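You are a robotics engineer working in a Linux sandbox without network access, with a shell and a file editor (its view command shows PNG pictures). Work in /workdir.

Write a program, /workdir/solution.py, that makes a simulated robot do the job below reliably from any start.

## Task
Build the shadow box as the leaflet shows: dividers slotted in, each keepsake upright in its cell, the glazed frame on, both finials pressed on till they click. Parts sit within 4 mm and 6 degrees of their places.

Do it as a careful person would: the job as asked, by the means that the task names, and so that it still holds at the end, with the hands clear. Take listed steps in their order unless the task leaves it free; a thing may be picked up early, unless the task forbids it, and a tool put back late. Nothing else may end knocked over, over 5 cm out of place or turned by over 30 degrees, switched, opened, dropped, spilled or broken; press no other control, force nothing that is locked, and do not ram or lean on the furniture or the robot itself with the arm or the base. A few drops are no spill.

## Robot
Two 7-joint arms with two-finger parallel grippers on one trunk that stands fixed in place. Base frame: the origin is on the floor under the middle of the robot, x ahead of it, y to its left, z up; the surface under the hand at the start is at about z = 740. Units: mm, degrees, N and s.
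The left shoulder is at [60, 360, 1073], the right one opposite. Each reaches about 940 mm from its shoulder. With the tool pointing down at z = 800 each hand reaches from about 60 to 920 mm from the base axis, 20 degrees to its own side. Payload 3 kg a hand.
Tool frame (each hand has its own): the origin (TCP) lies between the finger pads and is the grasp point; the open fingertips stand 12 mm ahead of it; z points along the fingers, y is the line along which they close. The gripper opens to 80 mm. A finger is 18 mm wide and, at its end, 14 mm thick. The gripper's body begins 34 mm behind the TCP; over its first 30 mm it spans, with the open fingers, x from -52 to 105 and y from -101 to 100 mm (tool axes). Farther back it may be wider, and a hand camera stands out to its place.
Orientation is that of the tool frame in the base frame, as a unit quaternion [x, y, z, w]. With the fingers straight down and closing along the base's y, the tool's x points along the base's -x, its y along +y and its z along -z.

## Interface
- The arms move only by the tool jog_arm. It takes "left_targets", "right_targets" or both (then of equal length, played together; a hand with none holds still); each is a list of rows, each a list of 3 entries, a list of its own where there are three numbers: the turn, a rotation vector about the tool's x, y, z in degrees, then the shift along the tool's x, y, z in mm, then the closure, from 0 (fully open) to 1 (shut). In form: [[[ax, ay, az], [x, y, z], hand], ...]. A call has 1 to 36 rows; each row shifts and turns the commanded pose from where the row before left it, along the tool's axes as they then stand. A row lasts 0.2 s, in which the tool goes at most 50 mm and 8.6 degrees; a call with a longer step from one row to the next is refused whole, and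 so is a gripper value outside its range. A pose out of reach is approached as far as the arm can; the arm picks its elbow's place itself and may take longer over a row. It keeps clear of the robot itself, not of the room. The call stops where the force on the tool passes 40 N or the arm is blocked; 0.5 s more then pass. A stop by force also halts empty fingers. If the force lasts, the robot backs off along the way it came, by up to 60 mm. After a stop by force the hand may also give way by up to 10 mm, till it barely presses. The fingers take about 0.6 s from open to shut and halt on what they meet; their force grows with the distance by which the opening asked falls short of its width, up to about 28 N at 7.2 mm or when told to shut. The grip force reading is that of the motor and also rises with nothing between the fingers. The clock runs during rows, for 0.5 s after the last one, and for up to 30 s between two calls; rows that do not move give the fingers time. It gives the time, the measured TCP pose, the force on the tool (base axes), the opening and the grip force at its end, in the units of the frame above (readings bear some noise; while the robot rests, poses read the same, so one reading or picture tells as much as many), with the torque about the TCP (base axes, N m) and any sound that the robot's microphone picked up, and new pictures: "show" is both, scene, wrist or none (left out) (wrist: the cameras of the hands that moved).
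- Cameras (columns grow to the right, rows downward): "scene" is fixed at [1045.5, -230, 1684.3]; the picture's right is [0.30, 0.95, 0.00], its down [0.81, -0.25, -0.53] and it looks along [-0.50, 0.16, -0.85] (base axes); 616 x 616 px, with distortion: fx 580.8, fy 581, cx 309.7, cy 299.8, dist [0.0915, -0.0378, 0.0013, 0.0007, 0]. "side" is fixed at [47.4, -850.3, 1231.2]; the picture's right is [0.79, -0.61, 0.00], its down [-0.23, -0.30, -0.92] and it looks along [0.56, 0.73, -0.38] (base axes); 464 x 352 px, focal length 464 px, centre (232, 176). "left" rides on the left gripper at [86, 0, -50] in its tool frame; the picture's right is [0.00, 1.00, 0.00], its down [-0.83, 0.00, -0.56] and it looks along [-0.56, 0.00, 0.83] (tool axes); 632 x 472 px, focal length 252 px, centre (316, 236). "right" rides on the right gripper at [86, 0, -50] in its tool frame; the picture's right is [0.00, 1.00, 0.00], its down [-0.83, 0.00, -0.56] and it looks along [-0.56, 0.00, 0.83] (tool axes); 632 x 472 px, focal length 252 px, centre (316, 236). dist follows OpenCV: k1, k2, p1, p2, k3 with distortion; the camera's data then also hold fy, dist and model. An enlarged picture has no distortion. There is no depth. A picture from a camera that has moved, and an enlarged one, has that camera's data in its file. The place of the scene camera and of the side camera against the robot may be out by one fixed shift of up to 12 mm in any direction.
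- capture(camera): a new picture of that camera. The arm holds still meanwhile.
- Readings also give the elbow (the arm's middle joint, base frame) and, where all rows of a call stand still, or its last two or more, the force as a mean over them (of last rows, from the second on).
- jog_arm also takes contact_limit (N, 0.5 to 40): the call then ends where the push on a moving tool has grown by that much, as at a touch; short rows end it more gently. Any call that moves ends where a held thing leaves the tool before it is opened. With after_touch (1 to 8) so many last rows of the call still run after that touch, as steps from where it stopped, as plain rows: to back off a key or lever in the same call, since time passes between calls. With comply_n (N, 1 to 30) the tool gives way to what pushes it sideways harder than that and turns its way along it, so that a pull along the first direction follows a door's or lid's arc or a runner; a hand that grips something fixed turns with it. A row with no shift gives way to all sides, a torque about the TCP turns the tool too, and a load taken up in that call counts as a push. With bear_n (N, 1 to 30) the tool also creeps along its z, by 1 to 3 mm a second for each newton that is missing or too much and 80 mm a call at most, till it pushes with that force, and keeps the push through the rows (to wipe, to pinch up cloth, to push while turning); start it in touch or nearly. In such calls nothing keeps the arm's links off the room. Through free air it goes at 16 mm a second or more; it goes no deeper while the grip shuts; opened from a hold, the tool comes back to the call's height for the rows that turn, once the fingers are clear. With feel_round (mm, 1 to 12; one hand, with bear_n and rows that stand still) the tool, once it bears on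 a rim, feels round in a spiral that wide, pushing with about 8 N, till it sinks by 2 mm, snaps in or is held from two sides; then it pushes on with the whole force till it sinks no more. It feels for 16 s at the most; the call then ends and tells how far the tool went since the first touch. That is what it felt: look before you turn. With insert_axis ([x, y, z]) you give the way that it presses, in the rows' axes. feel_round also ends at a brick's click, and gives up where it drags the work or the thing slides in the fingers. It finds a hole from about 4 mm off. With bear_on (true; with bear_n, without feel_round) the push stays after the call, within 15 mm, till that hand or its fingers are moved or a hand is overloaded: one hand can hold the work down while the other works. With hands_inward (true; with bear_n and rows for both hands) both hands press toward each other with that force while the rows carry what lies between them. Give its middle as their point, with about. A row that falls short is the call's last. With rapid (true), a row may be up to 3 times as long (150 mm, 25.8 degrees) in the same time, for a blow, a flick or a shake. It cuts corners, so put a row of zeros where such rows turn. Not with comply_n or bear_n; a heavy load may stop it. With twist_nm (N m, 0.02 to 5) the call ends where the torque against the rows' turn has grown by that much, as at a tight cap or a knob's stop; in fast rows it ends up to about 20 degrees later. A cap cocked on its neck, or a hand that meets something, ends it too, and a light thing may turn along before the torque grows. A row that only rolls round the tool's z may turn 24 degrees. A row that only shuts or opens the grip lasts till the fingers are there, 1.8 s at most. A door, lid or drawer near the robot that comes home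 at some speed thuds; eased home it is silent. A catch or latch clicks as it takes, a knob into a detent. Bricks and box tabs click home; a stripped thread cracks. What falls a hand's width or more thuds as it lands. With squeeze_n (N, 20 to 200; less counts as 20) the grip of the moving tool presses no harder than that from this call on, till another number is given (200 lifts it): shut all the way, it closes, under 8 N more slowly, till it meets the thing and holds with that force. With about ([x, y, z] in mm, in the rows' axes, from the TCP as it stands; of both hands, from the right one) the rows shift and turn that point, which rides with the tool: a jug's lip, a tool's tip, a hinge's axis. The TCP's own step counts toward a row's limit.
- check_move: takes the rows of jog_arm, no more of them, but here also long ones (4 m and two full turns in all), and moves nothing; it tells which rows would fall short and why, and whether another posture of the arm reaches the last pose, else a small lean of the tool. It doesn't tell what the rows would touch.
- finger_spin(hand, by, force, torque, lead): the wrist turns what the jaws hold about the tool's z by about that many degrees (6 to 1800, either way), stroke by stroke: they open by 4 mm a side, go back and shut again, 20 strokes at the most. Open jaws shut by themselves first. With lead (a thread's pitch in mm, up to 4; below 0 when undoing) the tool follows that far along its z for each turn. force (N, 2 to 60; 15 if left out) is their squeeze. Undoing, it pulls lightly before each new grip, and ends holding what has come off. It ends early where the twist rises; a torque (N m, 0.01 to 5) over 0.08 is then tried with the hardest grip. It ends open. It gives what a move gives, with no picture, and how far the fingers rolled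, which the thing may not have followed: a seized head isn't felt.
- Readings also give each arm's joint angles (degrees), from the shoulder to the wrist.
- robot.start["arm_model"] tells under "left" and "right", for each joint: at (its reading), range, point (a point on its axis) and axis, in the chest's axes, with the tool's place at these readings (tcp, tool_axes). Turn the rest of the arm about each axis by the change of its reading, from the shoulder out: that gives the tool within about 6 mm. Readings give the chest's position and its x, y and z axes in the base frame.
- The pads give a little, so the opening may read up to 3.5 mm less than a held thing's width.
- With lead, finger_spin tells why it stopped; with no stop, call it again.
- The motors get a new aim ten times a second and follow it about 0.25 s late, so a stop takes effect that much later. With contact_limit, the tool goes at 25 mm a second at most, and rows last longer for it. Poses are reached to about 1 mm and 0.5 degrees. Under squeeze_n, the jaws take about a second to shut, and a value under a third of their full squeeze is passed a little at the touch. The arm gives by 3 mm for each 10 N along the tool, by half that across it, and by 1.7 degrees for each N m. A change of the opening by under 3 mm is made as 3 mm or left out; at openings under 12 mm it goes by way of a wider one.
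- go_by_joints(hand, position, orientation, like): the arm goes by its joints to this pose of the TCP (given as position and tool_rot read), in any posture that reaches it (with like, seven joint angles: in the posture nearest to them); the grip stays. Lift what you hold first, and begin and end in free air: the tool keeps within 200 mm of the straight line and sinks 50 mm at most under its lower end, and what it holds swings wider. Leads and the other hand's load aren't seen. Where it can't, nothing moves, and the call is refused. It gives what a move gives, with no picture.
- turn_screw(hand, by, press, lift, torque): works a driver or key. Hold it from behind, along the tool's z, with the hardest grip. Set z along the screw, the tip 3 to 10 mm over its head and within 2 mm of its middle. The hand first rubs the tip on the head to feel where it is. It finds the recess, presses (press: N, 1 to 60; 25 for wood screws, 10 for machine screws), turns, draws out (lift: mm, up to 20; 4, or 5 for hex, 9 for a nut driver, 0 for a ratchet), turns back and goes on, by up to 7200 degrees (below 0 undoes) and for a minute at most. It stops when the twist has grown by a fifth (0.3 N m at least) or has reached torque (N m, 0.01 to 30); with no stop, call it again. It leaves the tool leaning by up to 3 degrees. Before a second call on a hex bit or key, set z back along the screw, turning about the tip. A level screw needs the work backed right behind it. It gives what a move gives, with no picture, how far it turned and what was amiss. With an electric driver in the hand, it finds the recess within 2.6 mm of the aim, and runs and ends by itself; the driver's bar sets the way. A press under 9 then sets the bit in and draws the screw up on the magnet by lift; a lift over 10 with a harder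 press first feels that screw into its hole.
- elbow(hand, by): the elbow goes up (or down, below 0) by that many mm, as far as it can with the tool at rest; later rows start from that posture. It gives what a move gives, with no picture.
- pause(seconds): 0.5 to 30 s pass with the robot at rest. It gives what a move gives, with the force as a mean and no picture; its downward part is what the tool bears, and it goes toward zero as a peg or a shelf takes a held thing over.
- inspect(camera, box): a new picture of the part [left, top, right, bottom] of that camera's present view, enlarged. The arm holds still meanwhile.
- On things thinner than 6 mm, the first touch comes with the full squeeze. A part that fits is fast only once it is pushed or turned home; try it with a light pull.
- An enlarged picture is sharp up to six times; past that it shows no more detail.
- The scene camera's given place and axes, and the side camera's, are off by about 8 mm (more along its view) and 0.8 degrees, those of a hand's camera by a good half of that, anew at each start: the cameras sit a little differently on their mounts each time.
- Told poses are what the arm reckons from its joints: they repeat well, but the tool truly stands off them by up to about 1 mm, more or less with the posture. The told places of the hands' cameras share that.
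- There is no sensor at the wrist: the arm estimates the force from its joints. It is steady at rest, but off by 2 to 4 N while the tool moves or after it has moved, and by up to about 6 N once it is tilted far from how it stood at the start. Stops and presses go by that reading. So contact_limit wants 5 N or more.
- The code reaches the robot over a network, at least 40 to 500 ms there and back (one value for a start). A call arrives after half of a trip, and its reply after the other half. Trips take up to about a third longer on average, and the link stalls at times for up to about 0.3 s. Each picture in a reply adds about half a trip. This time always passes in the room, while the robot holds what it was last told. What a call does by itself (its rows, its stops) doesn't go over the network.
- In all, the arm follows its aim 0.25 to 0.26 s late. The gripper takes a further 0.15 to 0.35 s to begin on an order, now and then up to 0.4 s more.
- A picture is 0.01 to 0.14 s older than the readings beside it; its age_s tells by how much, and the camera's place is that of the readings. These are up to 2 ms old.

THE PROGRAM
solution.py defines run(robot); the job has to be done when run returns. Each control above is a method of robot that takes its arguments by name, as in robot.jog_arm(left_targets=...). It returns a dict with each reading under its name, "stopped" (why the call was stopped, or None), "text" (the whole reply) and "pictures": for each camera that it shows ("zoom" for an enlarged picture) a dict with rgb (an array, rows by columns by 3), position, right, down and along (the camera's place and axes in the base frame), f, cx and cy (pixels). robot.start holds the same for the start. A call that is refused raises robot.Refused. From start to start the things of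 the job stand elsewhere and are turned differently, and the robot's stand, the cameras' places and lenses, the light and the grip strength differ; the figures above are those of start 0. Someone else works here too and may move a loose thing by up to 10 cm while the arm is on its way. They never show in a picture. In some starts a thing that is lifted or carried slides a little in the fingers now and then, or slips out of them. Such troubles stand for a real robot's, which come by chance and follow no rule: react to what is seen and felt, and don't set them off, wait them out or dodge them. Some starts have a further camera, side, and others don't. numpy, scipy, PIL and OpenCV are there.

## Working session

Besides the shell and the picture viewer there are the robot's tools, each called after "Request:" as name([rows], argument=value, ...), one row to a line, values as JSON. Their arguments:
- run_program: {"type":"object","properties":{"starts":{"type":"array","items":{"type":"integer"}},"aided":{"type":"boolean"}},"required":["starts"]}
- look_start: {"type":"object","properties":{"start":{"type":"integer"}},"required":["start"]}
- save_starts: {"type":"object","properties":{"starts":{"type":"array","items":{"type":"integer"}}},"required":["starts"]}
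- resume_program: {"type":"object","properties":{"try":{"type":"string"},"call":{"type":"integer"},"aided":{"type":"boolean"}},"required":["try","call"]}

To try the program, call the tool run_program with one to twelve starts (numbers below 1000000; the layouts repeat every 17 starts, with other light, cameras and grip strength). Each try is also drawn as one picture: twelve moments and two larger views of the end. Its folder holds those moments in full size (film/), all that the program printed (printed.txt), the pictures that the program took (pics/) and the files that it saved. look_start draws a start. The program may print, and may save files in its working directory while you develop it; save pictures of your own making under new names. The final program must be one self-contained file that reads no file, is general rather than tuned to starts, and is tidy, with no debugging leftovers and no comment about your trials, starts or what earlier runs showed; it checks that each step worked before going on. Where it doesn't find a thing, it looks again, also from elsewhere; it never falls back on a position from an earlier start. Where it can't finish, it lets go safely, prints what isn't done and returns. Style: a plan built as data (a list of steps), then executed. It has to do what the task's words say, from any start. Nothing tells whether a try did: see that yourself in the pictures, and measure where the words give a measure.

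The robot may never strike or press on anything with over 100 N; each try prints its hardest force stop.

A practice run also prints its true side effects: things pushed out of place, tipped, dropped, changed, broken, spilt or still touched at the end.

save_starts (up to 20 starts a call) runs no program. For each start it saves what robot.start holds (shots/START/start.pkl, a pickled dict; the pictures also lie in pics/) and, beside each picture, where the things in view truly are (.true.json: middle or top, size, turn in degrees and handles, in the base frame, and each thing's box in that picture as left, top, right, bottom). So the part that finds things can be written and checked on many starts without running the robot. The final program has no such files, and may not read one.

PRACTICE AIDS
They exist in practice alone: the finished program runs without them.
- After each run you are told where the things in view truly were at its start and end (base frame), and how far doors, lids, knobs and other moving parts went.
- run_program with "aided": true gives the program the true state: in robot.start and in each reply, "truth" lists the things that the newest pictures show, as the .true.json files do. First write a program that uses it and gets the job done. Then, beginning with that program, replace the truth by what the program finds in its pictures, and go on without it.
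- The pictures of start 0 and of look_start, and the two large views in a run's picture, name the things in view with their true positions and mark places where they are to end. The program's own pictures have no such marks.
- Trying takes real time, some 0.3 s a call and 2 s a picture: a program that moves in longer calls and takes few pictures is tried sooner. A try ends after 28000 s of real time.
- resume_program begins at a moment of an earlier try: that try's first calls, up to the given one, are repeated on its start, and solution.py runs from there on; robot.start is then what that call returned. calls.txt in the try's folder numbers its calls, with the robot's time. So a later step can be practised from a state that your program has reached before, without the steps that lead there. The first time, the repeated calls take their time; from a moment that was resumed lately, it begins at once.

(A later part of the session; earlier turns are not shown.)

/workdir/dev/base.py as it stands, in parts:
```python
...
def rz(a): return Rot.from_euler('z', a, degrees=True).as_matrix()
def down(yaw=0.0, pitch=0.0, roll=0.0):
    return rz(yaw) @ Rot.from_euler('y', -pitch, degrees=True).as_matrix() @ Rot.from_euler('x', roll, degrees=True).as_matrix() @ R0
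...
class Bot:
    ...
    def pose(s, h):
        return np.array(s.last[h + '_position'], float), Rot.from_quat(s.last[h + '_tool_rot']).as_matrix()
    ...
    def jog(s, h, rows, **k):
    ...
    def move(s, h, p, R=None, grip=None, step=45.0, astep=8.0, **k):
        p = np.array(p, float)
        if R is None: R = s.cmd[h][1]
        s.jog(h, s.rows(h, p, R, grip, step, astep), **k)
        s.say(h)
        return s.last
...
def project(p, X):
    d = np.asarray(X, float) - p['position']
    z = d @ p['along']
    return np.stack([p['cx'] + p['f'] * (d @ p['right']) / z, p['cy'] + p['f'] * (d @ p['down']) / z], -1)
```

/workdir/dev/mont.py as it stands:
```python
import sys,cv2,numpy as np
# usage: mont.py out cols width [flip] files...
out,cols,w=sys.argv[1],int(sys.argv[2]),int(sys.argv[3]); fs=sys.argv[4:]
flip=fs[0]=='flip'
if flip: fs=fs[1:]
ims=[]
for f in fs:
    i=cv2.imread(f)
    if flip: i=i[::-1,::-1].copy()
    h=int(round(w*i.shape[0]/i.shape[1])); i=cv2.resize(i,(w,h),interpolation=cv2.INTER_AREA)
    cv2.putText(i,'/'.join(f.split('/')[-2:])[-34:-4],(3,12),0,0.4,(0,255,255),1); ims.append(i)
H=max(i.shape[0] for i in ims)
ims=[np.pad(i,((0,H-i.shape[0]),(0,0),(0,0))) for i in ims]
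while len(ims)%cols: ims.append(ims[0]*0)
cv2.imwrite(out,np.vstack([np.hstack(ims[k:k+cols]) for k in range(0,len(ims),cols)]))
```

```bash
cd /workdir && cut -c1-250 runs/011_start1/printed.txt
```

```text
T begin case[600, 0, 774] cog[533, 67, 760] face[649, 0, 759] fini[453, 17, 756] fram[610, -275, 754] knob[533, 1, 765] nest[534, -67, 766] reel[649, 66, 766] rose[590, 3, 763] thim[591, -66, 765] toad[591, 68, 767]
 left cmd [450. 450. 950.] err [-0.9  0.8 -0.7] rot [-0.11  0.11 -0.11] F [0.9, -0.5, -1.0] w 79.4 0.3 t 246.5
 right cmd [ 440. -150.  850.] err [-0.2  0.1 -0.1] rot [-0.   -0.11 -0.11] F [-0.2, 0.8, -0.4] w 0.0 23.4 t 248.4
 right cmd [ 440. -150.  850.] err [-0.2  0.4  0.1] rot [-0.11  0.11 -0.  ] F [-0.2, 0.4, -0.3] w 0.0 23.3 t 249.2
 right cmd [ 440. -150.  767.] err [ 0.6 -0.4 -0.1] rot [-0.11  0.23 -0.  ] F [-1.4, -0.4, -0.2] w 0.0 23.7 t 250.2
still right cmd [ 440. -150.  767.] err [ 0.3 -0.6  0.2] rot [-0.11  0.11 -0.  ] F [-1.4, 0.2, -0.4] w 0.0 23.0 t 251.2
   >> ["stopped in row 9 (right hand): the force on the tool changed by as much as was asked; the commanded pose now lies on the row's line, as far along as t"]
 right cmd [ 440.4 -150.7  760.3] err [0. 0. 0.] rot [0. 0. 0.] F [-1.4, -0.2, 1.2] w 0.0 22.8 t 253.7
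still right cmd [ 440.4 -150.7  760.3] err [0. 0. 0.] rot [0. 0. 0.] F [-1.6, -0.2, 1.3] w 0.0 23.0 t 254.7
 right cmd [ 440. -150.  850.] err [-0.4  0.4 -0.1] rot [ 0.   -0.11  0.  ] F [-1.0, -0.4, -1.1] w 0.0 23.3 t 255.7
 right cmd [499.  50. 850.] err [-0.7  0.6 -0.1] rot [-0.23  0.11  0.  ] F [-1.3, 0.4, 1.2] w 0.0 23.1 t 257.3
 right cmd [499.  50. 800.] err [0.  1.  0.1] rot [0. 0. 0.] F [1.0, 0.1, -0.4] w 0.0 23.5 t 258.2
still right cmd [499.  50. 800.] err [-0.2  0.7  0.3] rot [0. 0. 0.] F [1.1, 0.1, -0.5] w 0.0 22.5 t 259.2
   >> ["stopped in row 9 (right hand): the force on the tool changed by as much as was asked; the commanded pose now lies on the row's line, as far along as t"]
 right cmd [498.6  50.2 793.9] err [0. 0. 0.] rot [0. 0. 0.] F [0.6, 1.0, -0.3] w 0.0 22.9 t 261.7
still right cmd [498.6  50.2 793.9] err [0.  0.1 0. ] rot [0. 0. 0.] F [0.7, 1.1, -0.3] w 0.0 23.1 t 262.9
 right cmd [499.  50. 850.] err [-0.9  0.2  0.4] rot [0. 0. 0.] F [0.0, 1.5, -0.9] w 0.0 23.2 t 263.9
 right cmd [ 591. -103.  850.] err [-0.4  0.9  1. ] rot [0.11 0.11 0.11] F [-1.3, 0.7, -1.2] w 0.0 24.0 t 265.2
 right cmd [ 591. -103.  819.] err [-0.2  0.3  0.7] rot [0. 0. 0.] F [-1.6, 1.0, 0.3] w 0.0 23.5 t 266.2
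still right cmd [ 591. -103.  819.] err [-0.2  0.4  0.8] rot [0. 0. 0.] F [-1.7, 0.9, 0.4] w 0.0 23.5 t 267.2
   >> ["stopped in row 10 (right hand): the force on the tool changed by as much as was asked; the commanded pose now lies on the row's line, as far along as "]
 right cmd [ 590.8 -102.8  813.2] err [0. 0. 0.] rot [0. 0. 0.] F [-1.7, 0.9, 0.7] w 0.0 23.6 t 269.9
still right cmd [ 590.8 -102.8  813.2] err [0. 0. 0.] rot [0. 0. 0.] F [-1.7, 1.0, 0.5] w 0.0 23.3 t 270.9
 right cmd [ 591. -103.  850.] err [-0.1  0.2  0.3] rot [0. 0. 0.] F [-0.7, -1.4, -0.4] w 0.0 23.4 t 271.7
T touched case[600, 0, 774] cog[533, 67, 760] face[649, 0, 759] fini[453, 17, 756] fram[610, -275, 754] knob[533, 1, 765] nest[534, -67, 766] reel[649, 66, 766] rose[590, 3, 763] thim[591, -66, 765] toad[591, 68, 767]
 right cmd [ 519. -275.  850.] err [0.3 0.7 0.4] rot [-0.08 -0.41  0.16] F [-0.2, -0.3, 0.1] w 28.0 0.0 t 275.2
 right cmd [ 519. -275.  780.] err [0.3 0.5 0.3] rot [-0.08 -0.24  0.16] F [0.1, -0.7, -0.4] w 28.0 0.1 t 276.2
still right cmd [ 519. -275.  780.] err [0.2 0.3 0.3] rot [-0.08 -0.24  0.16] F [0.2, -0.7, -0.6] w 28.0 0.0 t 277.4
   >> ["stopped in row 8 (right hand): the force on the tool changed by as much as was asked; the commanded pose now lies on the row's line, as far along as t"]
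 right cmd [ 518.6 -274.9  763.3] err [0. 0. 0.] rot [0. 0. 0.] F [-0.4, -0.7, 0.8] w 28.0 0.1 t 279.6
still right cmd [ 518.6 -274.9  763.3] err [0.1 0.1 0. ] rot [0. 0. 0.] F [-0.4, -0.6, 0.7] w 28.0 0.1 t 280.4
 right cmd [ 518.6 -274.9  764.8] err [ 0.5 -0.1 -0.2] rot [ 0.  0. -0.] F [0.2, 0.1, 0.5] w 28.0 0.1 t 281.2
still right cmd [ 518.6 -274.9  764.8] err [ 0.5 -0.1 -0.3] rot [ 0.  0. -0.] F [0.3, 0.0, 0.6] w 28.0 0.0 t 282.4
grip right cmd [ 518.6 -274.9  764.8] err [ 0.4 -0.1 -0.3] rot [ 0.  0. -0.] F [0.4, 0.1, 0.7] w 15.6 30.2 t 283.6
 right cmd [ 519.  -275.   834.5] err [ 0.2  0.5 -0. ] rot [-0.    0.16 -0.  ] F [-0.2, -1.2, -3.0] w 15.6 30.3 t 285.6
 right cmd [500.   -0.  834.5] err [ 1.4 -0.1 -0.7] rot [-0.    0.16 -0.  ] F [-0.3, -0.6, -0.5] w 15.6 29.9 t 289.0
 right cmd [500.    0.  822.5] err [ 1.2  0.1 -0.4] rot [-0.    0.16 -0.  ] F [-0.6, 0.6, -0.8] w 15.6 30.5 t 289.8
still right cmd [500.    0.  822.5] err [ 1.2 -0.  -0.5] rot [-0.    0.16 -0.  ] F [-0.5, 0.6, -1.2] w 15.6 30.2 t 291.0
T over case[600, 0, 774] cog[533, 67, 760] face[649, 0, 759] fini[453, 17, 756] fram[592, 0, 811] knob[533, 1, 765] nest[534, -67, 766] reel[649, 66, 766] rose[590, 3, 763] thim[591, -66, 765] toad[591, 68, 767]
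   >> ["stopped in row 6 (right hand): the force on the tool changed by as much as was asked; the commanded pose now lies on the row's line, as far along as t"]
 right cmd [500.4   0.2 811.6] err [0. 0. 0.] rot [0. 0. 0.] F [-4.7, -0.3, 0.6] w 15.6 29.9 t 293.1
still right cmd [500.4   0.2 811.6] err [0.1 0.  0.2] rot [-0.08  0.24  0.16] F [-4.7, 0.5, 0.8] w 15.6 30.2 t 294.3
T on case[600, 0, 774] cog[533, 67, 760] face[649, 0, 759] fini[453, 17, 756] fram[591, 1, 804] knob[533, 1, 765] nest[534, -67, 766] reel[649, 66, 766] rose[590, 3, 763] thim[591, -66, 765] toad[591, 68, 767]
grip right cmd [500.4   0.2 811.6] err [ 1.3 -0.3  0.1] rot [-0.57  0.4  -0.  ] F [-0.4, 0.6, 0.1] w 25.6 0.1 t 295.8
T opened case[600, 0, 774] cog[533, 67, 760] face[649, 0, 759] fini[453, 17, 756] fram[591, 0, 788] knob[533, 1, 765] nest[534, -67, 766] reel[649, 66, 766] rose[590, 3, 763] thim[591, -66, 765] toad[591, 68, 767]
 right cmd [500.4   0.2 891.6] err [1.3 0.4 0.1] rot [-0.49  0.49  0.16] F [0.1, 0.8, -0.7] w 25.6 0.1 t 297.0
T up case[600, 0, 774] cog[533, 67, 760] face[649, 0, 759] fini[453, 17, 756] fram[591, 0, 788] knob[533, 1, 765] nest[534, -67, 766] reel[649, 66, 766] rose[590, 3, 763] thim[591, -66, 765] toad[591, 68, 767]
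 right cmd [453.  17. 850.] err [ 1.3 -0.2  0.4] rot [-0.23  0.46  0.11] F [-0.4, -0.2, 0.9] w 29.6 0.0 t 300.4
 right cmd [453.  17. 785.] err [1.  0.1 0.7] rot [-0.11  0.46 -0.11] F [-0.3, 0.8, 0.2] w 29.6 0.0 t 301.4
 right cmd [453.  17. 763.] err [ 0.6 -0.9  0. ] rot [-0.23  0.46  0.  ] F [-1.8, -0.3, -0.4] w 29.6 0.1 t 302.9
still right cmd [453.  17. 763.] err [ 0.7 -0.8  0.3] rot [-0.23  0.46  0.  ] F [-1.7, -0.3, -0.5] w 29.6 0.1 t 303.7
grip right cmd [453.  17. 763.] err [ 0.7 -0.8  0.2] rot [-0.23  0.46  0.  ] F [-1.7, -0.2, -0.4] w 14.0 30.1 t 304.9
 right cmd [453.  17. 850.] err [1.  0.2 0.9] rot [-0.23  0.46 -0.11] F [-0.9, 0.5, -0.1] w 14.0 30.2 t 305.9
 right cmd [ 591. -103.  850.] err [ 1.3 -0.1  0.1] rot [-0.11  0.46  0.  ] F [-1.5, 0.3, 0.7] w 14.0 30.1 t 307.5
 right cmd [ 591. -103.  821.] err [ 1.7 -0.4 -0. ] rot [-0.11  0.46  0.  ] F [0.4, 0.1, -0.3] w 14.0 29.9 t 308.3
still right cmd [ 591. -103.  821.] err [ 1.6 -0.6 -0.3] rot [-0.23  0.46  0.  ] F [0.2, 0.0, -0.4] w 14.0 30.3 t 309.1
T fin over case[600, 0, 774] cog[533, 67, 760] face[649, 0, 759] fini[592, -103, 814] fram[591, 0, 788] knob[533, 1, 765] nest[534, -67, 766] reel[649, 66, 766] rose[590, 3, 763] thim[591, -66, 765] toad[591, 68, 767]
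   >> ["stopped in row 8 (right hand): the force on the tool changed by as much as was asked; the commanded pose now lies on the row's line, as far along as t"]
 right cmd [ 592.  -103.3  810.9] err [0. 0. 0.] rot [0. 0. 0.] F [-1.8, 0.4, 0.1] w 14.0 29.9 t 311.6
still right cmd [ 592.  -103.3  810.9] err [0. 0. 0.] rot [0. 0. 0.] F [-1.6, 0.4, 0.1] w 14.0 29.6 t 312.4
T fin on case[600, 0, 774] cog[533, 67, 760] face[650, 0, 759] fini[591, -103, 804] fram[591, 0, 788] knob[533, 1, 765] nest[534, -67, 766] reel[649, 66, 766] rose[590, 3, 763] thim[591, -66, 765] toad[591, 68, 767]
still right cmd [ 592.  -103.3  810.9] err [ 0.2  0.1 -0.3] rot [ 0.11 -0.23 -0.  ] F [-4.2, 0.1, 10.1] w 14.0 29.9 t 313.9
T bear 10 case[600, 0, 774] cog[533, 67, 760] face[650, 0, 759] fini[592, -103, 804] fram[591, 0, 788] knob[533, 1, 765] nest[534, -67, 766] reel[649, 66, 766] rose[590, 3, 763] thim[591, -66, 765] toad[591, 68, 767]
   >> ['heard: snap']
still right cmd [ 592.  -103.3  810.9] err [-0.3  0.1 -1.6] rot [ 0.23 -0.23 -0.  ] F [-4.1, -0.3, 15.8] w 14.0 30.0 t 315.4
T bear 18 case[600, 0, 774] cog[533, 67, 760] face[650, 0, 759] fini[591, -103, 803] fram[591, 0, 788] knob[533, 1, 765] nest[534, -67, 766] reel[649, 66, 766] rose[590, 3, 763] thim[591, -66, 765] toad[591, 68, 767]
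grip right cmd [ 592.  -103.3  810.9] err [-0.3  0.1 -1.6] rot [ 0.23 -0.23 -0.12] F [-1.4, 0.1, 0.2] w 25.8 0.2 t 317.5
 right cmd [ 591. -103.  860.] err [ -1.5  -0.4 -10.6] rot [-0.23 -0.12 -0.23] F [-0.5, 0.4, -1.0] w 25.8 0.1 t 318.5
T released case[600, 0, 774] cog[533, 67, 760] face[650, 0, 759] fini[591, -103, 803] fram[591, 0, 788] knob[533, 0, 765] nest[534, -67, 766] reel[649, 66, 766] rose[590, 3, 763] thim[591, -66, 765] toad[591, 68, 767]
 right cmd [403. -52. 850.] err [ -1.7  -1.  -10.4] rot [-0.46 -0.   -0.34] F [0.2, 0.3, -0.2] w 29.8 0.0 t 320.4
 right cmd [403. -52. 785.] err [ -1.5  -0.7 -10.2] rot [ 0.    0.   -0.23] F [0.4, -0.4, 0.2] w 29.8 0.1 t 321.5
   >> ['stopped in row 3 (right hand): the force on the tool passed its limit at 40 N (the readings are from after the stop); the commanded pose is now the me']
 right cmd [401.2 -52.8 760.3] err [0. 0. 0.] rot [0. 0. 0.] F [-0.4, 0.5, -0.5] w 29.8 0.1 t 323.0
still right cmd [401.2 -52.8 760.3] err [0.  0.1 0.1] rot [0. 0. 0.] F [-0.5, 0.6, -0.4] w 29.8 0.1 t 323.8
grip right cmd [401.2 -52.8 760.3] err [0.  0.1 0.1] rot [0. 0. 0.] F [-0.5, 0.5, -0.4] w 14.0 30.1 t 325.1
 right cmd [403. -52. 850.] err [ 0.5  0.1 -0.5] rot [-0.11  0.11 -0.11] F [-0.7, -1.1, -0.5] w 14.0 29.8 t 326.2
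 right cmd [591. 103. 850.] err [0.5 0.2 0. ] rot [ 0.  0. -0.] F [-0.9, 0.2, 0.3] w 14.0 30.2 t 328.0
 right cmd [591. 103. 821.] err [0.4 0.6 0.4] rot [ 0.  0. -0.] F [-0.9, -0.5, 0.0] w 14.0 30.1 t 328.9
still right cmd [591. 103. 821.] err [0.3 0.5 0.5] rot [ 0.  0. -0.] F [-0.8, -0.5, 0.2] w 14.0 29.8 t 329.7
T fin over case[600, 0, 774] cog[533, 67, 760] face[650, 0, 759] fini[591, -103, 803] fram[591, 0, 788] knob[533, 0, 765] nest[534, -67, 766] reel[649, 66, 766] rose[590, 3, 763] thim[591, -66, 765] toad[591, 68, 767]
   >> ["stopped in row 7 (right hand): the force on the tool changed by as much as was asked; the commanded pose now lies on the row's line, as far along as t"]
 right cmd [591.4 103.3 813.1] err [0. 0. 0.] rot [0. 0. 0.] F [-0.7, -1.0, 1.2] w 14.0 30.1 t 332.0
still right cmd [591.4 103.3 813.1] err [0. 0. 0.] rot [0. 0. 0.] F [-0.7, -0.9, 0.9] w 14.0 30.1 t 332.8
T fin on case[600, 0, 774] cog[533, 67, 760] face[650, 0, 759] fini[591, -103, 803] fram[591, 0, 788] knob[533, 0, 765] nest[534, -67, 766] reel[649, 66, 766] rose[590, 3, 763] thim[591, -66, 765] toad[591, 68, 767]
still right cmd [591.4 103.3 813.1] err [ 0.6  0.7 -0.1] rot [ 0.23 -0.23  0.  ] F [-1.0, -2.4, 10.3] w 14.0 29.8 t 334.3
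T bear 10 case[600, 0, 774] cog[533, 67, 760] face[650, 0, 759] fini[591, -103, 803] fram[591, 0, 788] knob[533, 1, 765] nest[534, -67, 766] reel[649, 66, 766] rose[590, 3, 763] thim[591, -66, 765] toad[591, 68, 767]
still right cmd [591.4 103.3 813.1] err [ 0.9  0.8 -0.5] rot [ 0.23 -0.34  0.  ] F [-2.1, -2.8, 16.6] w 14.0 30.1 t 335.8
T bear 18 case[600, 0, 774] cog[533, 67, 760] face[650, 0, 759] fini[591, -103, 803] fram[592, 0, 788] knob[533, 1, 765] nest[534, -67, 766] reel[649, 66, 766] rose[590, 3, 763] thim[591, -66, 765] toad[591, 68, 767]
still right cmd [591.4 103.3 813.1] err [ 3.   1.3 -4.7] rot [ 0.46 -0.57 -0.11] F [4.4, 0.2, 18.3] w 13.6 29.8 t 337.3
T bear 26 case[600, 0, 774] cog[533, 67, 760] face[650, 0, 759] fini[591, -103, 803] fram[592, 0, 788] knob[533, 1, 765] nest[534, -67, 766] reel[649, 66, 766] rose[590, 3, 763] thim[591, -66, 765] toad[591, 68, 767]
grip right cmd [591.4 103.3 813.1] err [ 2.9  1.2 -4.7] rot [ 0.46 -0.57 -0.11] F [-0.3, -0.7, -0.2] w 25.6 0.1 t 339.4
 right cmd [589.7 102.1 842.6] err [0. 0. 0.] rot [0. 0. 0.] F [-1.3, 0.6, 0.0] w 25.6 0.0 t 340.5
T released case[600, 0, 774] cog[533, 67, 760] face[650, 0, 759] fini[591, -103, 803] fram[591, 0, 788] knob[533, 1, 765] nest[534, -67, 766] reel[649, 66, 766] rose[590, 3, 763] thim[591, -66, 765] toad[591, 68, 767]
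 right cmd [640.  -0. 900.] err [0.1 1.  0.9] rot [-0.09 -0.04  0.14] F [0.2, 1.2, -0.5] w 25.6 0.1 t 342.2
T end case[600, 0, 774] cog[533, 67, 760] face[650, 0, 759] fini[591, -103, 803] fram[591, 0, 788] knob[533, 1, 765] nest[534, -67, 766] reel[649, 66, 766] rose[590, 3, 763] thim[591, -66, 765] toad[591, 68, 767]
```

```bash
cd /workdir && cat > dev/e10.py <<'EOF'
CAM = np.array([86.0, 0, -50])
def still(b, h, n=1, **k):
    b.jog(h, [[[0, 0, 0], [0, 0, 0], b.grip[h]]] * n, **k)
def save(b, name, r, cam):
    p = r['pictures'][cam]
    cv2.imwrite(name + '.jpg', p['rgb'][:, :, ::-1])
    pickle.dump({'pic': p, 'truth': r.get('truth')}, open(name + '.pkl', 'wb'))
def view_pose(target, R, ang, dist, side=0):
    a = math.radians(ang)
    return np.array(target) - R @ (CAM + dist * np.array([-math.sin(a), side, math.cos(a)]))
def run(robot):
    b = Bot(robot)
    T = {t['name']: t for t in robot.start['truth']}
    for k, (yl, yr) in enumerate([(340, -110), (110, -340)]):
        order = [('left', yl), ('right', yr)] if k == 0 else [('right', yr), ('left', yl)]
        for h, y in order:
            b.move(h, [460, y, 1020], down(0, -20)); still(b, h)
        for h, y in order:
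            r = robot.capture(camera=h); save(b, f'sv{k}_{h}', r, h)
            T.update({t['name']: t for t in r['truth']})
    c = T['shadow box case']; a = math.radians(c['yaw'])
    C = np.array([c['centre'][0] + 9.5 * math.sin(a), c['centre'][1] - 9.5 * math.cos(a), 770])
    b.move('left', [C[0] - 150, C[1] + 10, 950], down(0, 25)); still(b, 'left')
    r = robot.capture(camera='left'); save(b, 'leaf', r, 'left')
    r = robot.inspect(camera='left', box=[158, 200, 474, 436]); save(b, 'leafz', r, 'zoom')
    b.move('left', [450, 400, 980], down())
    for h, s in (('right', 1), ('left', -1)):
        for k, (yaw, pitch, ang, dist) in enumerate([(-45, 0, 32, 270), (0, -15, 34, 230), (0, 15, 30, 260), (60, 0, 30, 250), (115, 0, 30, 270)]):
            R = down(yaw * s, pitch); p = view_pose(C, R, ang, dist)
            p[0] = min(p[0], C[0] - 10, 660)
            b.move(h, p, R); still(b, h)
            pic = robot.capture(camera=h)['pictures'][h]
            pts = np.array([C + rz(c['yaw']) @ [x * 120, y * 120, z] for x in (-1, 1) for y in (-1, 1) for z in (-22, 12)])
            uv = project(pic, pts); lo, hi = uv.min(0), uv.max(0); w = min(632, max(hi[0] - lo[0], (hi[1] - lo[1]) * 632 / 472)); size = np.array([w, w * 472 / 632])
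            lo = np.clip((lo + hi) / 2 - size / 2, 0, [632, 472] - size)
            r = robot.inspect(camera=h, box=[int(v) for v in (*lo, *(lo + size))]); save(b, f'cal{k}_{h}', r, 'zoom')
        b.move(h, [450, -400 * s, 980], down())
EOF
cat dev/base.py dev/e10.py > solution.py
```

```text
(no output)
```

Request:
run_program(starts=[20,33,23], aided=true)

```text
start 20: the program ran to its end; ended at 60 s after 59 calls; force stops 0; side effects: none; picture: runs/012_start20/film.png
truly, at the start (base frame, mm): shadow box case middle [639.0, -80.0, 774.0], turned 179.0 degrees; long teal divider middle [644.0, 220.0, 766.0], turned -90.0 degrees; short yellow divider middle [712.0, 220.0, 766.0], turned -90.0 degrees; long teal divider middle [678.0, 220.0, 766.0], turned -90.0 degrees; short yellow divider middle [746.0, 220.0, 766.0], turned -90.0 degrees; red cotton reel middle [438.0, -140.0, 760.0], turned -33.0 degrees; white watch face middle [504.0, 171.0, 753.0], turned 36.0 degrees; tiny green ink bottle middle [567.0, 186.0, 760.0], turned 102.0 degrees; orange toadstool middle [493.0, 250.0, 761.0], turned 81.0 degrees; pink cast rose middle [490.0, -190.0, 757.0], turned -90.0 degrees; blue thimble middle [516.0, 348.0, 759.0], turned 118.0 degrees; gold cog middle [508.0, -270.0, 754.0], turned 134.0 degrees; purple china knob middle [477.0, 9.0, 759.0], turned -134.0 degrees; small brown nest middle [442.0, 187.0, 760.0], turned -21.0 degrees; glazed gold frame middle [674.0, -404.0, 754.0], turned 174.0 degrees; black finial middle [452.0, -73.0, 756.0], turned 163.0 degrees
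truly, at the end (base frame, mm): shadow box case middle [639.0, -80.0, 774.0], turned 179.0 degrees; long teal divider middle [644.0, 220.0, 766.0], turned -90.0 degrees; short yellow divider middle [712.0, 220.0, 766.0], turned -90.0 degrees; long teal divider middle [678.0, 220.0, 766.0], turned -90.0 degrees; short yellow divider middle [746.0, 220.0, 766.0], turned -90.0 degrees; red cotton reel middle [438.0, -140.0, 760.0], turned -33.0 degrees; white watch face middle [504.0, 171.0, 753.0], turned 36.0 degrees; tiny green ink bottle middle [567.0, 186.0, 760.0], turned 102.0 degrees; orange toadstool middle [493.0, 250.0, 761.0], turned 81.0 degrees; pink cast rose middle [490.0, -190.0, 757.0], turned -90.0 degrees; blue thimble middle [516.0, 348.0, 759.0], turned 118.0 degrees; gold cog middle [508.0, -270.0, 754.0], turned 134.0 degrees; purple china knob middle [477.0, 9.0, 759.0], turned -134.0 degrees; small brown nest middle [442.0, 187.0, 760.0], turned -21.0 degrees; glazed gold frame middle [674.0, -404.0, 754.0], turned 174.0 degrees; black finial middle [452.0, -73.0, 756.0], turned 163.0 degrees
 left cmd [ 460.  340. 1020.] err [-0.5  0.3  0.4] rot [-0.15  0.04 -0.21] F [-3.4, -1.1, 1.7] w 79.9 0.0 t 1.2
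 right cmd [ 460. -110. 1020.] err [-0.5 -0.   0. ] rot [-0.27  0.04 -0.19] F [-0.5, 0.6, 1.1] w 79.9 0.1 t 4.0
 right cmd [ 460. -340. 1020.] err [-1.  -0.2  0.1] rot [ 0.21  0.04 -0.15] F [-0.5, 0.4, 1.0] w 79.9 0.0 t 7.2
 left cmd [ 460.  110. 1020.] err [ 0.2 -0.4  0.5] rot [ 0.3   0.15 -0.29] F [-2.0, -0.1, 1.3] w 79.9 0.0 t 9.9
 left cmd [489.2 -60.5 950. ] err [-0.1  0.3  0.4] rot [ 0.07  0.04 -0.34] F [1.3, 0.5, 0.6] w 79.9 0.1 t 13.0
 left cmd [450. 400. 980.] err [0.3 1.  0.3] rot [-0.11 -0.11  0.  ] F [0.1, -0.5, 0.0] w 79.9 0.0 t 17.1
 right cmd [598.8 -30.1 949. ] err [-0.5 -0.2 -0.3] rot [-0.36  0.03 -0.18] F [-0.7, -0.1, 2.3] w 79.9 0.1 t 19.4
 right cmd [629.2 -70.5 916.9] err [ 0.1  0.6 -0. ] rot [0.04 0.17 0.34] F [-1.5, 0.8, 2.1] w 79.9 0.1 t 22.7
 right cmd [551.3 -70.5 927.8] err [-0.  -0.1 -0.3] rot [ 0.    0.07 -0.  ] F [0.6, -0.8, -0.6] w 79.9 0.1 t 25.5
 right cmd [ 619.7 -104.3  936.5] err [-0.3  0.1 -0.5] rot [0.1  0.06 0.26] F [0.1, 0.4, 1.8] w 79.9 0.0 t 29.3
 right cmd [ 629.2 -114.9  953.8] err [-0.1  0.4 -0. ] rot [-0.06 -0.1   0.07] F [0.1, -0.5, 1.4] w 79.9 0.0 t 32.9
 right cmd [ 450. -400.  980.] err [-0.2 -0.2  0.2] rot [ 0.11  0.11 -0.  ] F [0.3, -0.1, 1.6] w 79.9 0.0 t 38.0
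 left cmd [ 598.8 -110.9  949. ] err [-0.1  0.8  0.1] rot [ 0.26 -0.02  0.13] F [-2.0, -0.4, 0.2] w 79.9 0.0 t 41.0
 left cmd [629.2 -70.5 916.9] err [-0.2  0.7 -0.3] rot [ 0.23 -0.05 -0.03] F [-2.5, -1.5, 0.4] w 79.9 0.0 t 44.5
 left cmd [551.3 -70.5 927.8] err [ 0.5  1.3 -0.4] rot [ 0.03 -0.17 -0.23] F [0.5, 0.3, -0.2] w 79.9 0.0 t 47.2
 left cmd [619.7 -36.7 936.5] err [-0.1  0.2  0.3] rot [-0.02 -0.26 -0.41] F [-1.3, -0.3, -0.6] w 79.9 0.0 t 51.0
 left cmd [629.2 -26.1 953.8] err [0.5 0.9 0.4] rot [-0.04 -0.16 -0.42] F [-2.0, 0.8, -0.4] w 79.9 0.0 t 54.5
 left cmd [450. 400. 980.] err [ 0.1  1.4 -0.4] rot [-0.34 -0.23  0.11] F [-0.4, -1.0, 0.4] w 79.9 0.1 t 59.7

start 33: the program ran to its end; ended at 60 s after 59 calls; force stops 0; side effects: none; picture: runs/012_start33/film.png
truly, at the start (base frame, mm): shadow box case middle [749.0, 50.0, 774.0], turned -90.0 degrees; long teal divider middle [744.0, 320.0, 766.0], turned -90.0 degrees; short yellow divider middle [812.0, 320.0, 766.0], turned -90.0 degrees; long teal divider middle [778.0, 320.0, 766.0], turned -90.0 degrees; short yellow divider middle [846.0, 320.0, 766.0], turned -90.0 degrees; red cotton reel middle [543.0, 72.0, 760.0], turned 98.0 degrees; white watch face middle [600.0, 76.0, 753.0], turned -29.0 degrees; tiny green ink bottle middle [524.0, 158.0, 756.0], turned 84.0 degrees; orange toadstool middle [648.0, 528.0, 753.0], turned 1.0 degrees; pink cast rose middle [589.0, -260.0, 757.0], turned -127.0 degrees; blue thimble middle [693.0, 483.0, 751.0], turned -147.0 degrees; gold cog middle [530.0, 285.0, 752.0], turned 103.0 degrees; purple china knob middle [619.0, 275.0, 759.0], turned -149.0 degrees; small brown nest middle [633.0, 355.0, 760.0], turned 93.0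 degrees; glazed gold frame middle [760.0, -225.0, 754.0], turned -90.0 degrees; black finial middle [587.0, -23.0, 756.0], turned -44.0 degrees
truly, at the end (base frame, mm): shadow box case middle [749.0, 50.0, 774.0], turned -90.0 degrees; long teal divider middle [744.0, 320.0, 766.0], turned -90.0 degrees; short yellow divider middle [812.0, 320.0, 766.0], turned -90.0 degrees; long teal divider middle [778.0, 320.0, 766.0], turned -90.0 degrees; short yellow divider middle [846.0, 320.0, 766.0], turned -90.0 degrees; red cotton reel middle [543.0, 72.0, 760.0], turned 98.0 degrees; white watch face middle [600.0, 76.0, 753.0], turned -29.0 degrees; tiny green ink bottle middle [524.0, 158.0, 756.0], turned 84.0 degrees; orange toadstool middle [648.0, 528.0, 753.0], turned 1.0 degrees; pink cast rose middle [589.0, -260.0, 757.0], turned -127.0 degrees; blue thimble middle [693.0, 483.0, 751.0], turned -147.0 degrees; gold cog middle [530.0, 285.0, 752.0], turned 103.0 degrees; purple china knob middle [619.0, 275.0, 759.0], turned -149.0 degrees; small brown nest middle [633.0, 355.0, 760.0], turned 93.0 degrees; glazed gold frame middle [760.0, -225.0, 754.0], turned -90.0 degrees; black finial middle [587.0, -23.0, 756.0], turned -44.0 degrees
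 left cmd [ 460.  340. 1020.] err [-0.1 -0.2  0.4] rot [ 0.23 -0.3  -0.04] F [0.2, -0.6, 0.7] w 80.0 0.0 t 1.6
 right cmd [ 460. -110. 1020.] err [-0.7  0.   0. ] rot [ 0.19 -0.19 -0.27] F [-0.5, -2.6, -2.4] w 80.0 0.1 t 3.9
 right cmd [ 460. -340. 1020.] err [-0.3  0.   0.7] rot [ 0.09 -0.08 -0.13] F [0.1, 0.8, -1.0] w 80.0 0.1 t 6.9
 left cmd [ 460.  110. 1020.] err [0.4 1.5 0. ] rot [-0.02  0.15 -0.11] F [-1.3, -0.1, 1.9] w 80.0 0.1 t 10.3
 left cmd [589.5  60.  950. ] err [-0.7 -0.2  0.8] rot [-0.2   0.18 -0.16] F [-1.0, 0.5, 0.1] w 80.0 0.1 t 14.2
 left cmd [450. 400. 980.] err [-0.3  0.4  0.5] rot [-0.23  0.   -0.  ] F [0.2, -0.8, -0.1] w 80.0 0.0 t 17.8
 right cmd [660.   90.4 949. ] err [-0.6 -0.2  0.6] rot [-0.11  0.04 -0.39] F [1.1, -1.1, -1.4] w 80.0 0.0 t 20.6
 right cmd [660.   50.  916.9] err [ 0.4 -0.9 -0.1] rot [-0.01  0.06 -0.11] F [-0.5, -1.4, -1.6] w 80.0 0.0 t 23.9
 right cmd [651.7  50.  927.8] err [ 1.  -0.7  0.1] rot [ 0.26  0.18 -0.2 ] F [-1.1, 0.0, -1.1] w 80.0 0.2 t 26.6
 right cmd [660.   16.2 936.5] err [ 0.3 -0.1 -0.4] rot [0.2  0.11 0.  ] F [1.6, -1.1, -0.5] w 80.0 0.1 t 30.2
 right cmd [660.    5.6 953.8] err [-0.1 -0.8  0.6] rot [ 0.04 -0.16  0.  ] F [1.5, -2.0, -2.3] w 80.0 0.1 t 33.7
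 right cmd [ 450. -400.  980.] err [-0.8 -0.1 -1. ] rot [ 0.11 -0.   -0.11] F [-1.9, 0.9, -0.4] w 80.0 0.2 t 38.7
 left cmd [660.    9.6 949. ] err [ 0.2  1.  -0.1] rot [0.25 0.6  0.03] F [-1.1, -0.7, 0.8] w 80.0 0.0 t 41.4
 left cmd [660.   50.  916.9] err [-0.1  0.5  0.6] rot [-0.26  0.06 -0.2 ] F [-0.8, -0.4, 1.1] w 80.0 0.1 t 44.6
 left cmd [651.7  50.  927.8] err [ 0.2  0.5 -0.3] rot [ 0.14 -0.06 -0.21] F [-0.1, -0.1, -0.3] w 80.0 0.1 t 47.3
 left cmd [660.   83.8 936.5] err [-0.2  0.2 -0.7] rot [-0.06 -0.1  -0.1 ] F [1.0, -0.4, -0.6] w 80.0 0.1 t 50.9
 left cmd [660.   94.4 953.8] err [0.1 0.5 0.1] rot [-0.04 -0.16 -0.07] F [-0.9, 1.2, -0.3] w 80.0 0.1 t 54.5
 left cmd [450. 400. 980.] err [0.7 0.8 0.2] rot [-0.34 -0.34  0.23] F [-1.2, 0.6, 1.0] w 80.0 0.0 t 59.5

start 23: the program ran to its end; ended at 61 s after 59 calls; force stops 0; side effects: none; picture: runs/012_start23/film.png
truly, at the start (base frame, mm): shadow box case middle [500.0, -50.0, 774.0], turned -90.0 degrees; long teal divider middle [494.0, 220.0, 766.0], turned -90.0 degrees; short yellow divider middle [562.0, 220.0, 766.0], turned -90.0 degrees; long teal divider middle [528.0, 220.0, 766.0], turned -90.0 degrees; short yellow divider middle [596.0, 220.0, 766.0], turned -90.0 degrees; red cotton reel middle [315.0, -377.0, 760.0], turned 155.0 degrees; white watch face middle [455.0, 380.0, 750.0], turned -46.0 degrees; tiny green ink bottle middle [254.0, 222.0, 752.0], turned -26.0 degrees; orange toadstool middle [348.0, 338.0, 761.0], turned 159.0 degrees; pink cast rose middle [277.0, -116.0, 753.0], turned 162.0 degrees; blue thimble middle [577.0, 89.0, 759.0], turned 42.0 degrees; gold cog middle [318.0, -38.0, 754.0], turned 88.0 degrees; purple china knob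 middle [310.0, 124.0, 759.0], turned -148.0 degrees; small brown nest middle [367.0, 222.0, 760.0], turned -79.0 degrees; glazed gold frame middle [510.0, -325.0, 754.0], turned -90.0 degrees; black finial middle [368.0, -141.0, 756.0], turned -93.0 degrees
truly, at the end (base frame, mm): shadow box case middle [500.0, -50.0, 774.0], turned -90.0 degrees; long teal divider middle [494.0, 220.0, 766.0], turned -90.0 degrees; short yellow divider middle [562.0, 220.0, 766.0], turned -90.0 degrees; long teal divider middle [528.0, 220.0, 766.0], turned -90.0 degrees; short yellow divider middle [596.0, 220.0, 766.0], turned -90.0 degrees; red cotton reel middle [315.0, -377.0, 760.0], turned 155.0 degrees; white watch face middle [455.0, 380.0, 750.0], turned -46.0 degrees; tiny green ink bottle middle [254.0, 222.0, 752.0], turned -26.0 degrees; orange toadstool middle [348.0, 338.0, 761.0], turned 159.0 degrees; pink cast rose middle [277.0, -116.0, 753.0], turned 162.0 degrees; blue thimble middle [577.0, 89.0, 759.0], turned 42.0 degrees; gold cog middle [318.0, -38.0, 754.0], turned 88.0 degrees; purple china knob middle [310.0, 124.0, 759.0], turned -148.0 degrees; small brown nest middle [367.0, 222.0, 760.0], turned -79.0 degrees; glazed gold frame middle [510.0, -325.0, 754.0], turned -90.0 degrees; black finial middle [368.0, -141.0, 756.0], turned -93.0 degrees
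 left cmd [ 460.  340. 1020.] err [-0.  -0.4 -0.2] rot [-0.11 -0.3   0.02] F [0.5, -1.8, -1.1] w 80.0 0.0 t 1.2
 right cmd [ 460. -110. 1020.] err [-0.6 -0.7  0.2] rot [-0.02 -0.08 -0.11] F [0.2, 0.0, 0.0] w 80.0 0.2 t 3.5
 right cmd [ 460. -340. 1020.] err [-0.6 -0.3  0.1] rot [ 0.32  0.04 -0.17] F [0.7, 0.2, 0.1] w 80.0 0.0 t 6.5
 left cmd [ 460.  110. 1020.] err [0.7 0.8 0.5] rot [-0.23  0.04  0.04] F [2.1, -1.6, -0.3] w 80.0 0.1 t 10.0
 left cmd [340.5 -40.  950. ] err [-0.2 -0.5 -0. ] rot [ 0.14 -0.07 -0.09] F [-1.4, -0.8, 0.3] w 80.0 0.1 t 13.9
 left cmd [450. 400. 980.] err [-0.6  0.8  0.5] rot [-0.23 -0.11  0.  ] F [0.0, -0.8, -2.4] w 80.0 0.0 t 18.0
 right cmd [450.1  -9.6 949. ] err [ 0.3 -0.7 -0.2] rot [ 0.11 -0.04  0.08] F [0.8, 0.0, 0.1] w 80.0 0.0 t 21.0
 right cmd [480.5 -50.  916.9] err [-0.6 -0.1  0.1] rot [ 0.26 -0.07  0.2 ] F [-1.6, 0.5, 0.1] w 80.0 0.1 t 25.1
 right cmd [402.7 -50.  927.8] err [-0.6 -0.2 -0. ] rot [-0.03 -0.17  0.23] F [0.1, -0.1, -0.1] w 80.0 0.1 t 27.9
 right cmd [471.  -83.8 936.5] err [-0.4 -0.4 -0.5] rot [-0.02  0.26  0.26] F [-1.2, 0.5, -0.2] w 80.0 0.1 t 31.5
 right cmd [480.5 -94.4 953.8] err [-0.6 -0.1 -0. ] rot [-0.1   0.06  0.32] F [-1.2, 1.1, -1.0] w 80.0 0.2 t 35.0
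 right cmd [ 450. -400.  980.] err [-0.4 -0.1 -1. ] rot [ 0.23 -0.11 -0.  ] F [-0.4, 0.9, 0.6] w 80.0 0.3 t 40.0
 left cmd [450.1 -90.4 949. ] err [ 0.4 -0.1  0.7] rot [ 0.19 -0.17  0.03] F [0.3, 1.1, -1.2] w 80.0 0.2 t 42.9
 left cmd [480.5 -50.  916.9] err [-0.4 -0.2  0.4] rot [-0.13 -0.18 -0.1 ] F [-0.9, -2.3, -3.7] w 80.0 0.1 t 46.2
 left cmd [402.7 -50.  927.8] err [ 0.  -0.1 -0.1] rot [-0.21 -0.06 -0.14] F [0.7, 1.0, 0.5] w 80.0 0.0 t 48.8
 left cmd [471.  -16.2 936.5] err [ 0.1 -1.  -0.5] rot [ 0.02  0.26 -0.51] F [-0.7, -1.0, -0.1] w 80.0 0.2 t 52.4
 left cmd [480.5  -5.6 953.8] err [-0.3 -0.6  0.5] rot [ 0.1   0.06 -0.16] F [-0.1, -1.0, -1.2] w 80.0 0.1 t 55.9
 left cmd [450. 400. 980.] err [-0.1  0.  -0.7] rot [-0.34 -0.11  0.  ] F [-0.4, -2.4, -1.2] w 80.0 0.1 t 61.0
```

```bash
cd /workdir; ls runs; grep -h '>>' runs/01[2-4]*/printed.txt | cut -c1-200
```

```text
002_start1
003_start1
004_start1
005_start1
006_start1
007_start1
008_start1
009_start1
010_start1
011_start1
012_start20
012_start23
012_start33
```

```bash
cd /workdir && python3 dev/mont.py view/a.png 3 600 flip runs/012_start{20,33,23}/sv0_left.jpg runs/012_start{20,33,23}/sv0_right.jpg runs/012_start{20,33,23}/leaf.jpg
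```

```text
(no output)
```

View /workdir/view/a.png

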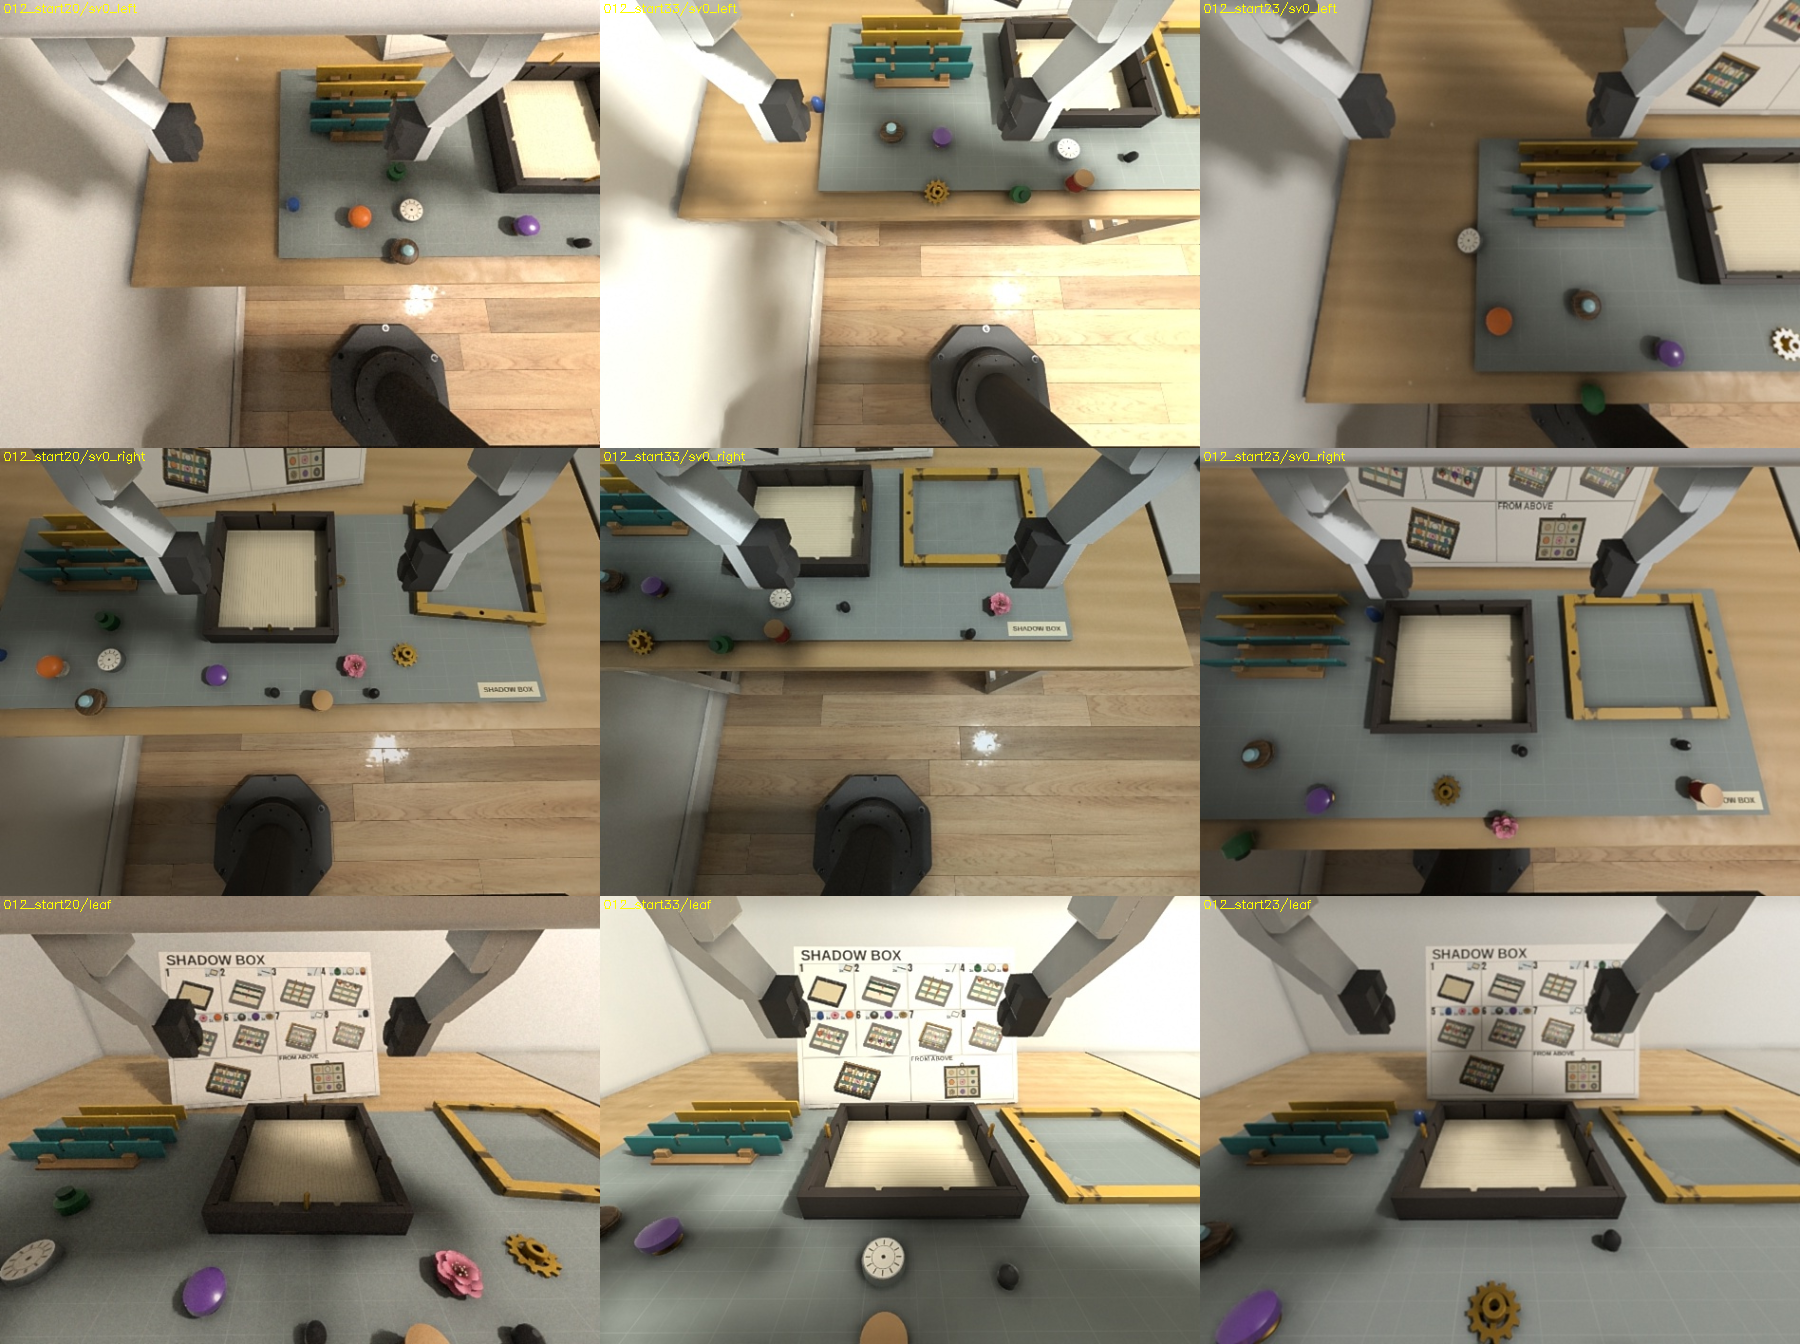

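```bash
cd /workdir && df -h . | tail -1 && cat > dev/e11.py <<'EOF'
import io, contextlib
CAM = np.array([86.0, 0, -50])
def still(b, h, n=1, **k):
    b.jog(h, [[[0, 0, 0], [0, 0, 0], b.grip[h]]] * n, **k)
LOG = {}
def save(b, name, r, cam, h):
    p = dict(r['pictures'][cam]); p['png'] = cv2.imencode('.png', p.pop('rgb'))[1]
    LOG[name] = {'pic': p, 'truth': r.get('truth'), 'hand': h, 'pose': b.pose(h), 'width': b.last[h + '_gripper_width'], 'other': b.pose('left' if h == 'right' else 'right')}
def view_pose(target, R, ang, dist, side=0):
    a = math.radians(ang)
    return np.array(target) - R @ (CAM + dist * np.array([-math.sin(a), side, math.cos(a)]))
def zoom(b, h, name, pts):
    p, R = b.pose(h); pic = dict(position=p + R @ CAM, right=R[:, 1], down=R @ [-.829, 0, -.559], along=R @ [-.559, 0, .829], f=252, cx=316, cy=236)
    uv = project(pic, pts); lo, hi = uv.min(0), uv.max(0); w = min(632, max(106, hi[0] - lo[0], (hi[1] - lo[1]) * 632 / 472)); size = np.array([w, w * 472 / 632])
    lo = np.clip((lo + hi) / 2 - size / 2, 0, [632, 472] - size)
    save(b, name, b.r.inspect(camera=h, box=[int(v) for v in (*lo, *(lo + size))]), 'zoom', h)
def box(C, yaw, sx, sy, z0, z1):
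    return np.array([C + rz(yaw) @ [x * sx, y * sy, z] for x in (-1, 1) for y in (-1, 1) for z in (z0, z1)])
def gather(robot):
    b = Bot(robot)
    T = {}
    def note(tr):
        for t in tr:
            if not any(u['name'] == t['name'] and np.linalg.norm(np.subtract(u['centre'], t['centre'])) < 5 for u in T.values()): T[t['name'].split()[-1] + str(len(T))] = t
    note(robot.start['truth'])
    for k, (yl, yr) in enumerate([(340, -110), (110, -340)]):
        order = [('left', yl), ('right', yr)] if k == 0 else [('right', yr), ('left', yl)]
        for h, y in order:
            b.move(h, [460, y, 1020], down(0, -15)); still(b, h)
        for h, y in order:
            r = robot.capture(camera=h); save(b, f'sv{k}_{h}', r, h, h); note(r['truth'])
    c = [t for t in T.values() if 'case' in t['name']][0]; a = math.radians(c['yaw'])
    C = np.array([c['centre'][0] + 9.5 * math.sin(a), c['centre'][1] - 9.5 * math.cos(a), 770])
    b.move('left', [C[0] - 150, C[1] + 10, 950], down(0, 25)); still(b, 'left')
    save(b, 'leaf', robot.capture(camera='left'), 'left', 'left')
    save(b, 'leafz', robot.inspect(camera='left', box=[198, 236, 434, 412]), 'zoom', 'left')
    b.move('left', [450, 400, 980], down())
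    for h, s in (('right', 1), ('left', -1)):
        for k, (yaw, pitch, ang, dist) in enumerate([(-45, 0, 25, 270), (0, -15, 28, 250), (0, 18, 22, 260), (60, 0, 22, 250), (125, 0, 22, 270)]):
            R = down(yaw * s, pitch); p = view_pose(C, R, ang, dist)
            p[0] = min(p[0], C[0] + 10, 690)
            b.move(h, p, R); still(b, h)
            zoom(b, h, f'cal{k}_{h}', box(C, c['yaw'], 125, 125, -22, 12))
        for key, t in T.items():
            P = np.array(t['centre'], float)
            if (P[1] > 0) != (h == 'left') or 'case' in key: continue
            if 'divider' in key:
                if t['size'][0] > 190 and P[0] > min(u['centre'][0] for u in T.values() if 'teal' in u['name']): continue
                b.move(h, [P[0], P[1] + 20 * s, 930], down(90 * s, -15)); still(b, h)
                save(b, f'{key}_0', robot.capture(camera=h), h, h)
            elif 'frame' in key:
                b.move(h, [min(P[0], 700), P[1], 950], down(0, -15)); still(b, h)
                zoom(b, h, f'{key}_0', box(P, t['yaw'], 125, 115, -6, 6))
            else:
                for k, (d, pitch) in enumerate([((35, 0, 120), -15), ((0, 75, 100), 0), ((0, -75, 100), 0)]):
                    b.move(h, P + d, down(0, pitch)); still(b, h)
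                    if k == 0: save(b, f'{key}_w', robot.capture(camera=h), h, h)
                    zoom(b, h, f'{key}_{k}', box(P, 0, 26, 26, -8, 8))
        b.move(h, [450, -400 * s, 980], down())
    LOG['T'] = T
def run(robot):
    out = io.StringIO()
    try:
        with contextlib.redirect_stdout(out): gather(robot)
    finally:
        pickle.dump(LOG, open('log.pkl', 'wb')); open('out.txt', 'w').write(out.getvalue())
    print('\n'.join(l[:110] for l in out.getvalue().split('\n') if '>>' in l)[:400])
EOF
cat dev/base.py dev/e11.py > solution.py
```

```text
/dev/vda        252G  1.9G   80G   3% /
```

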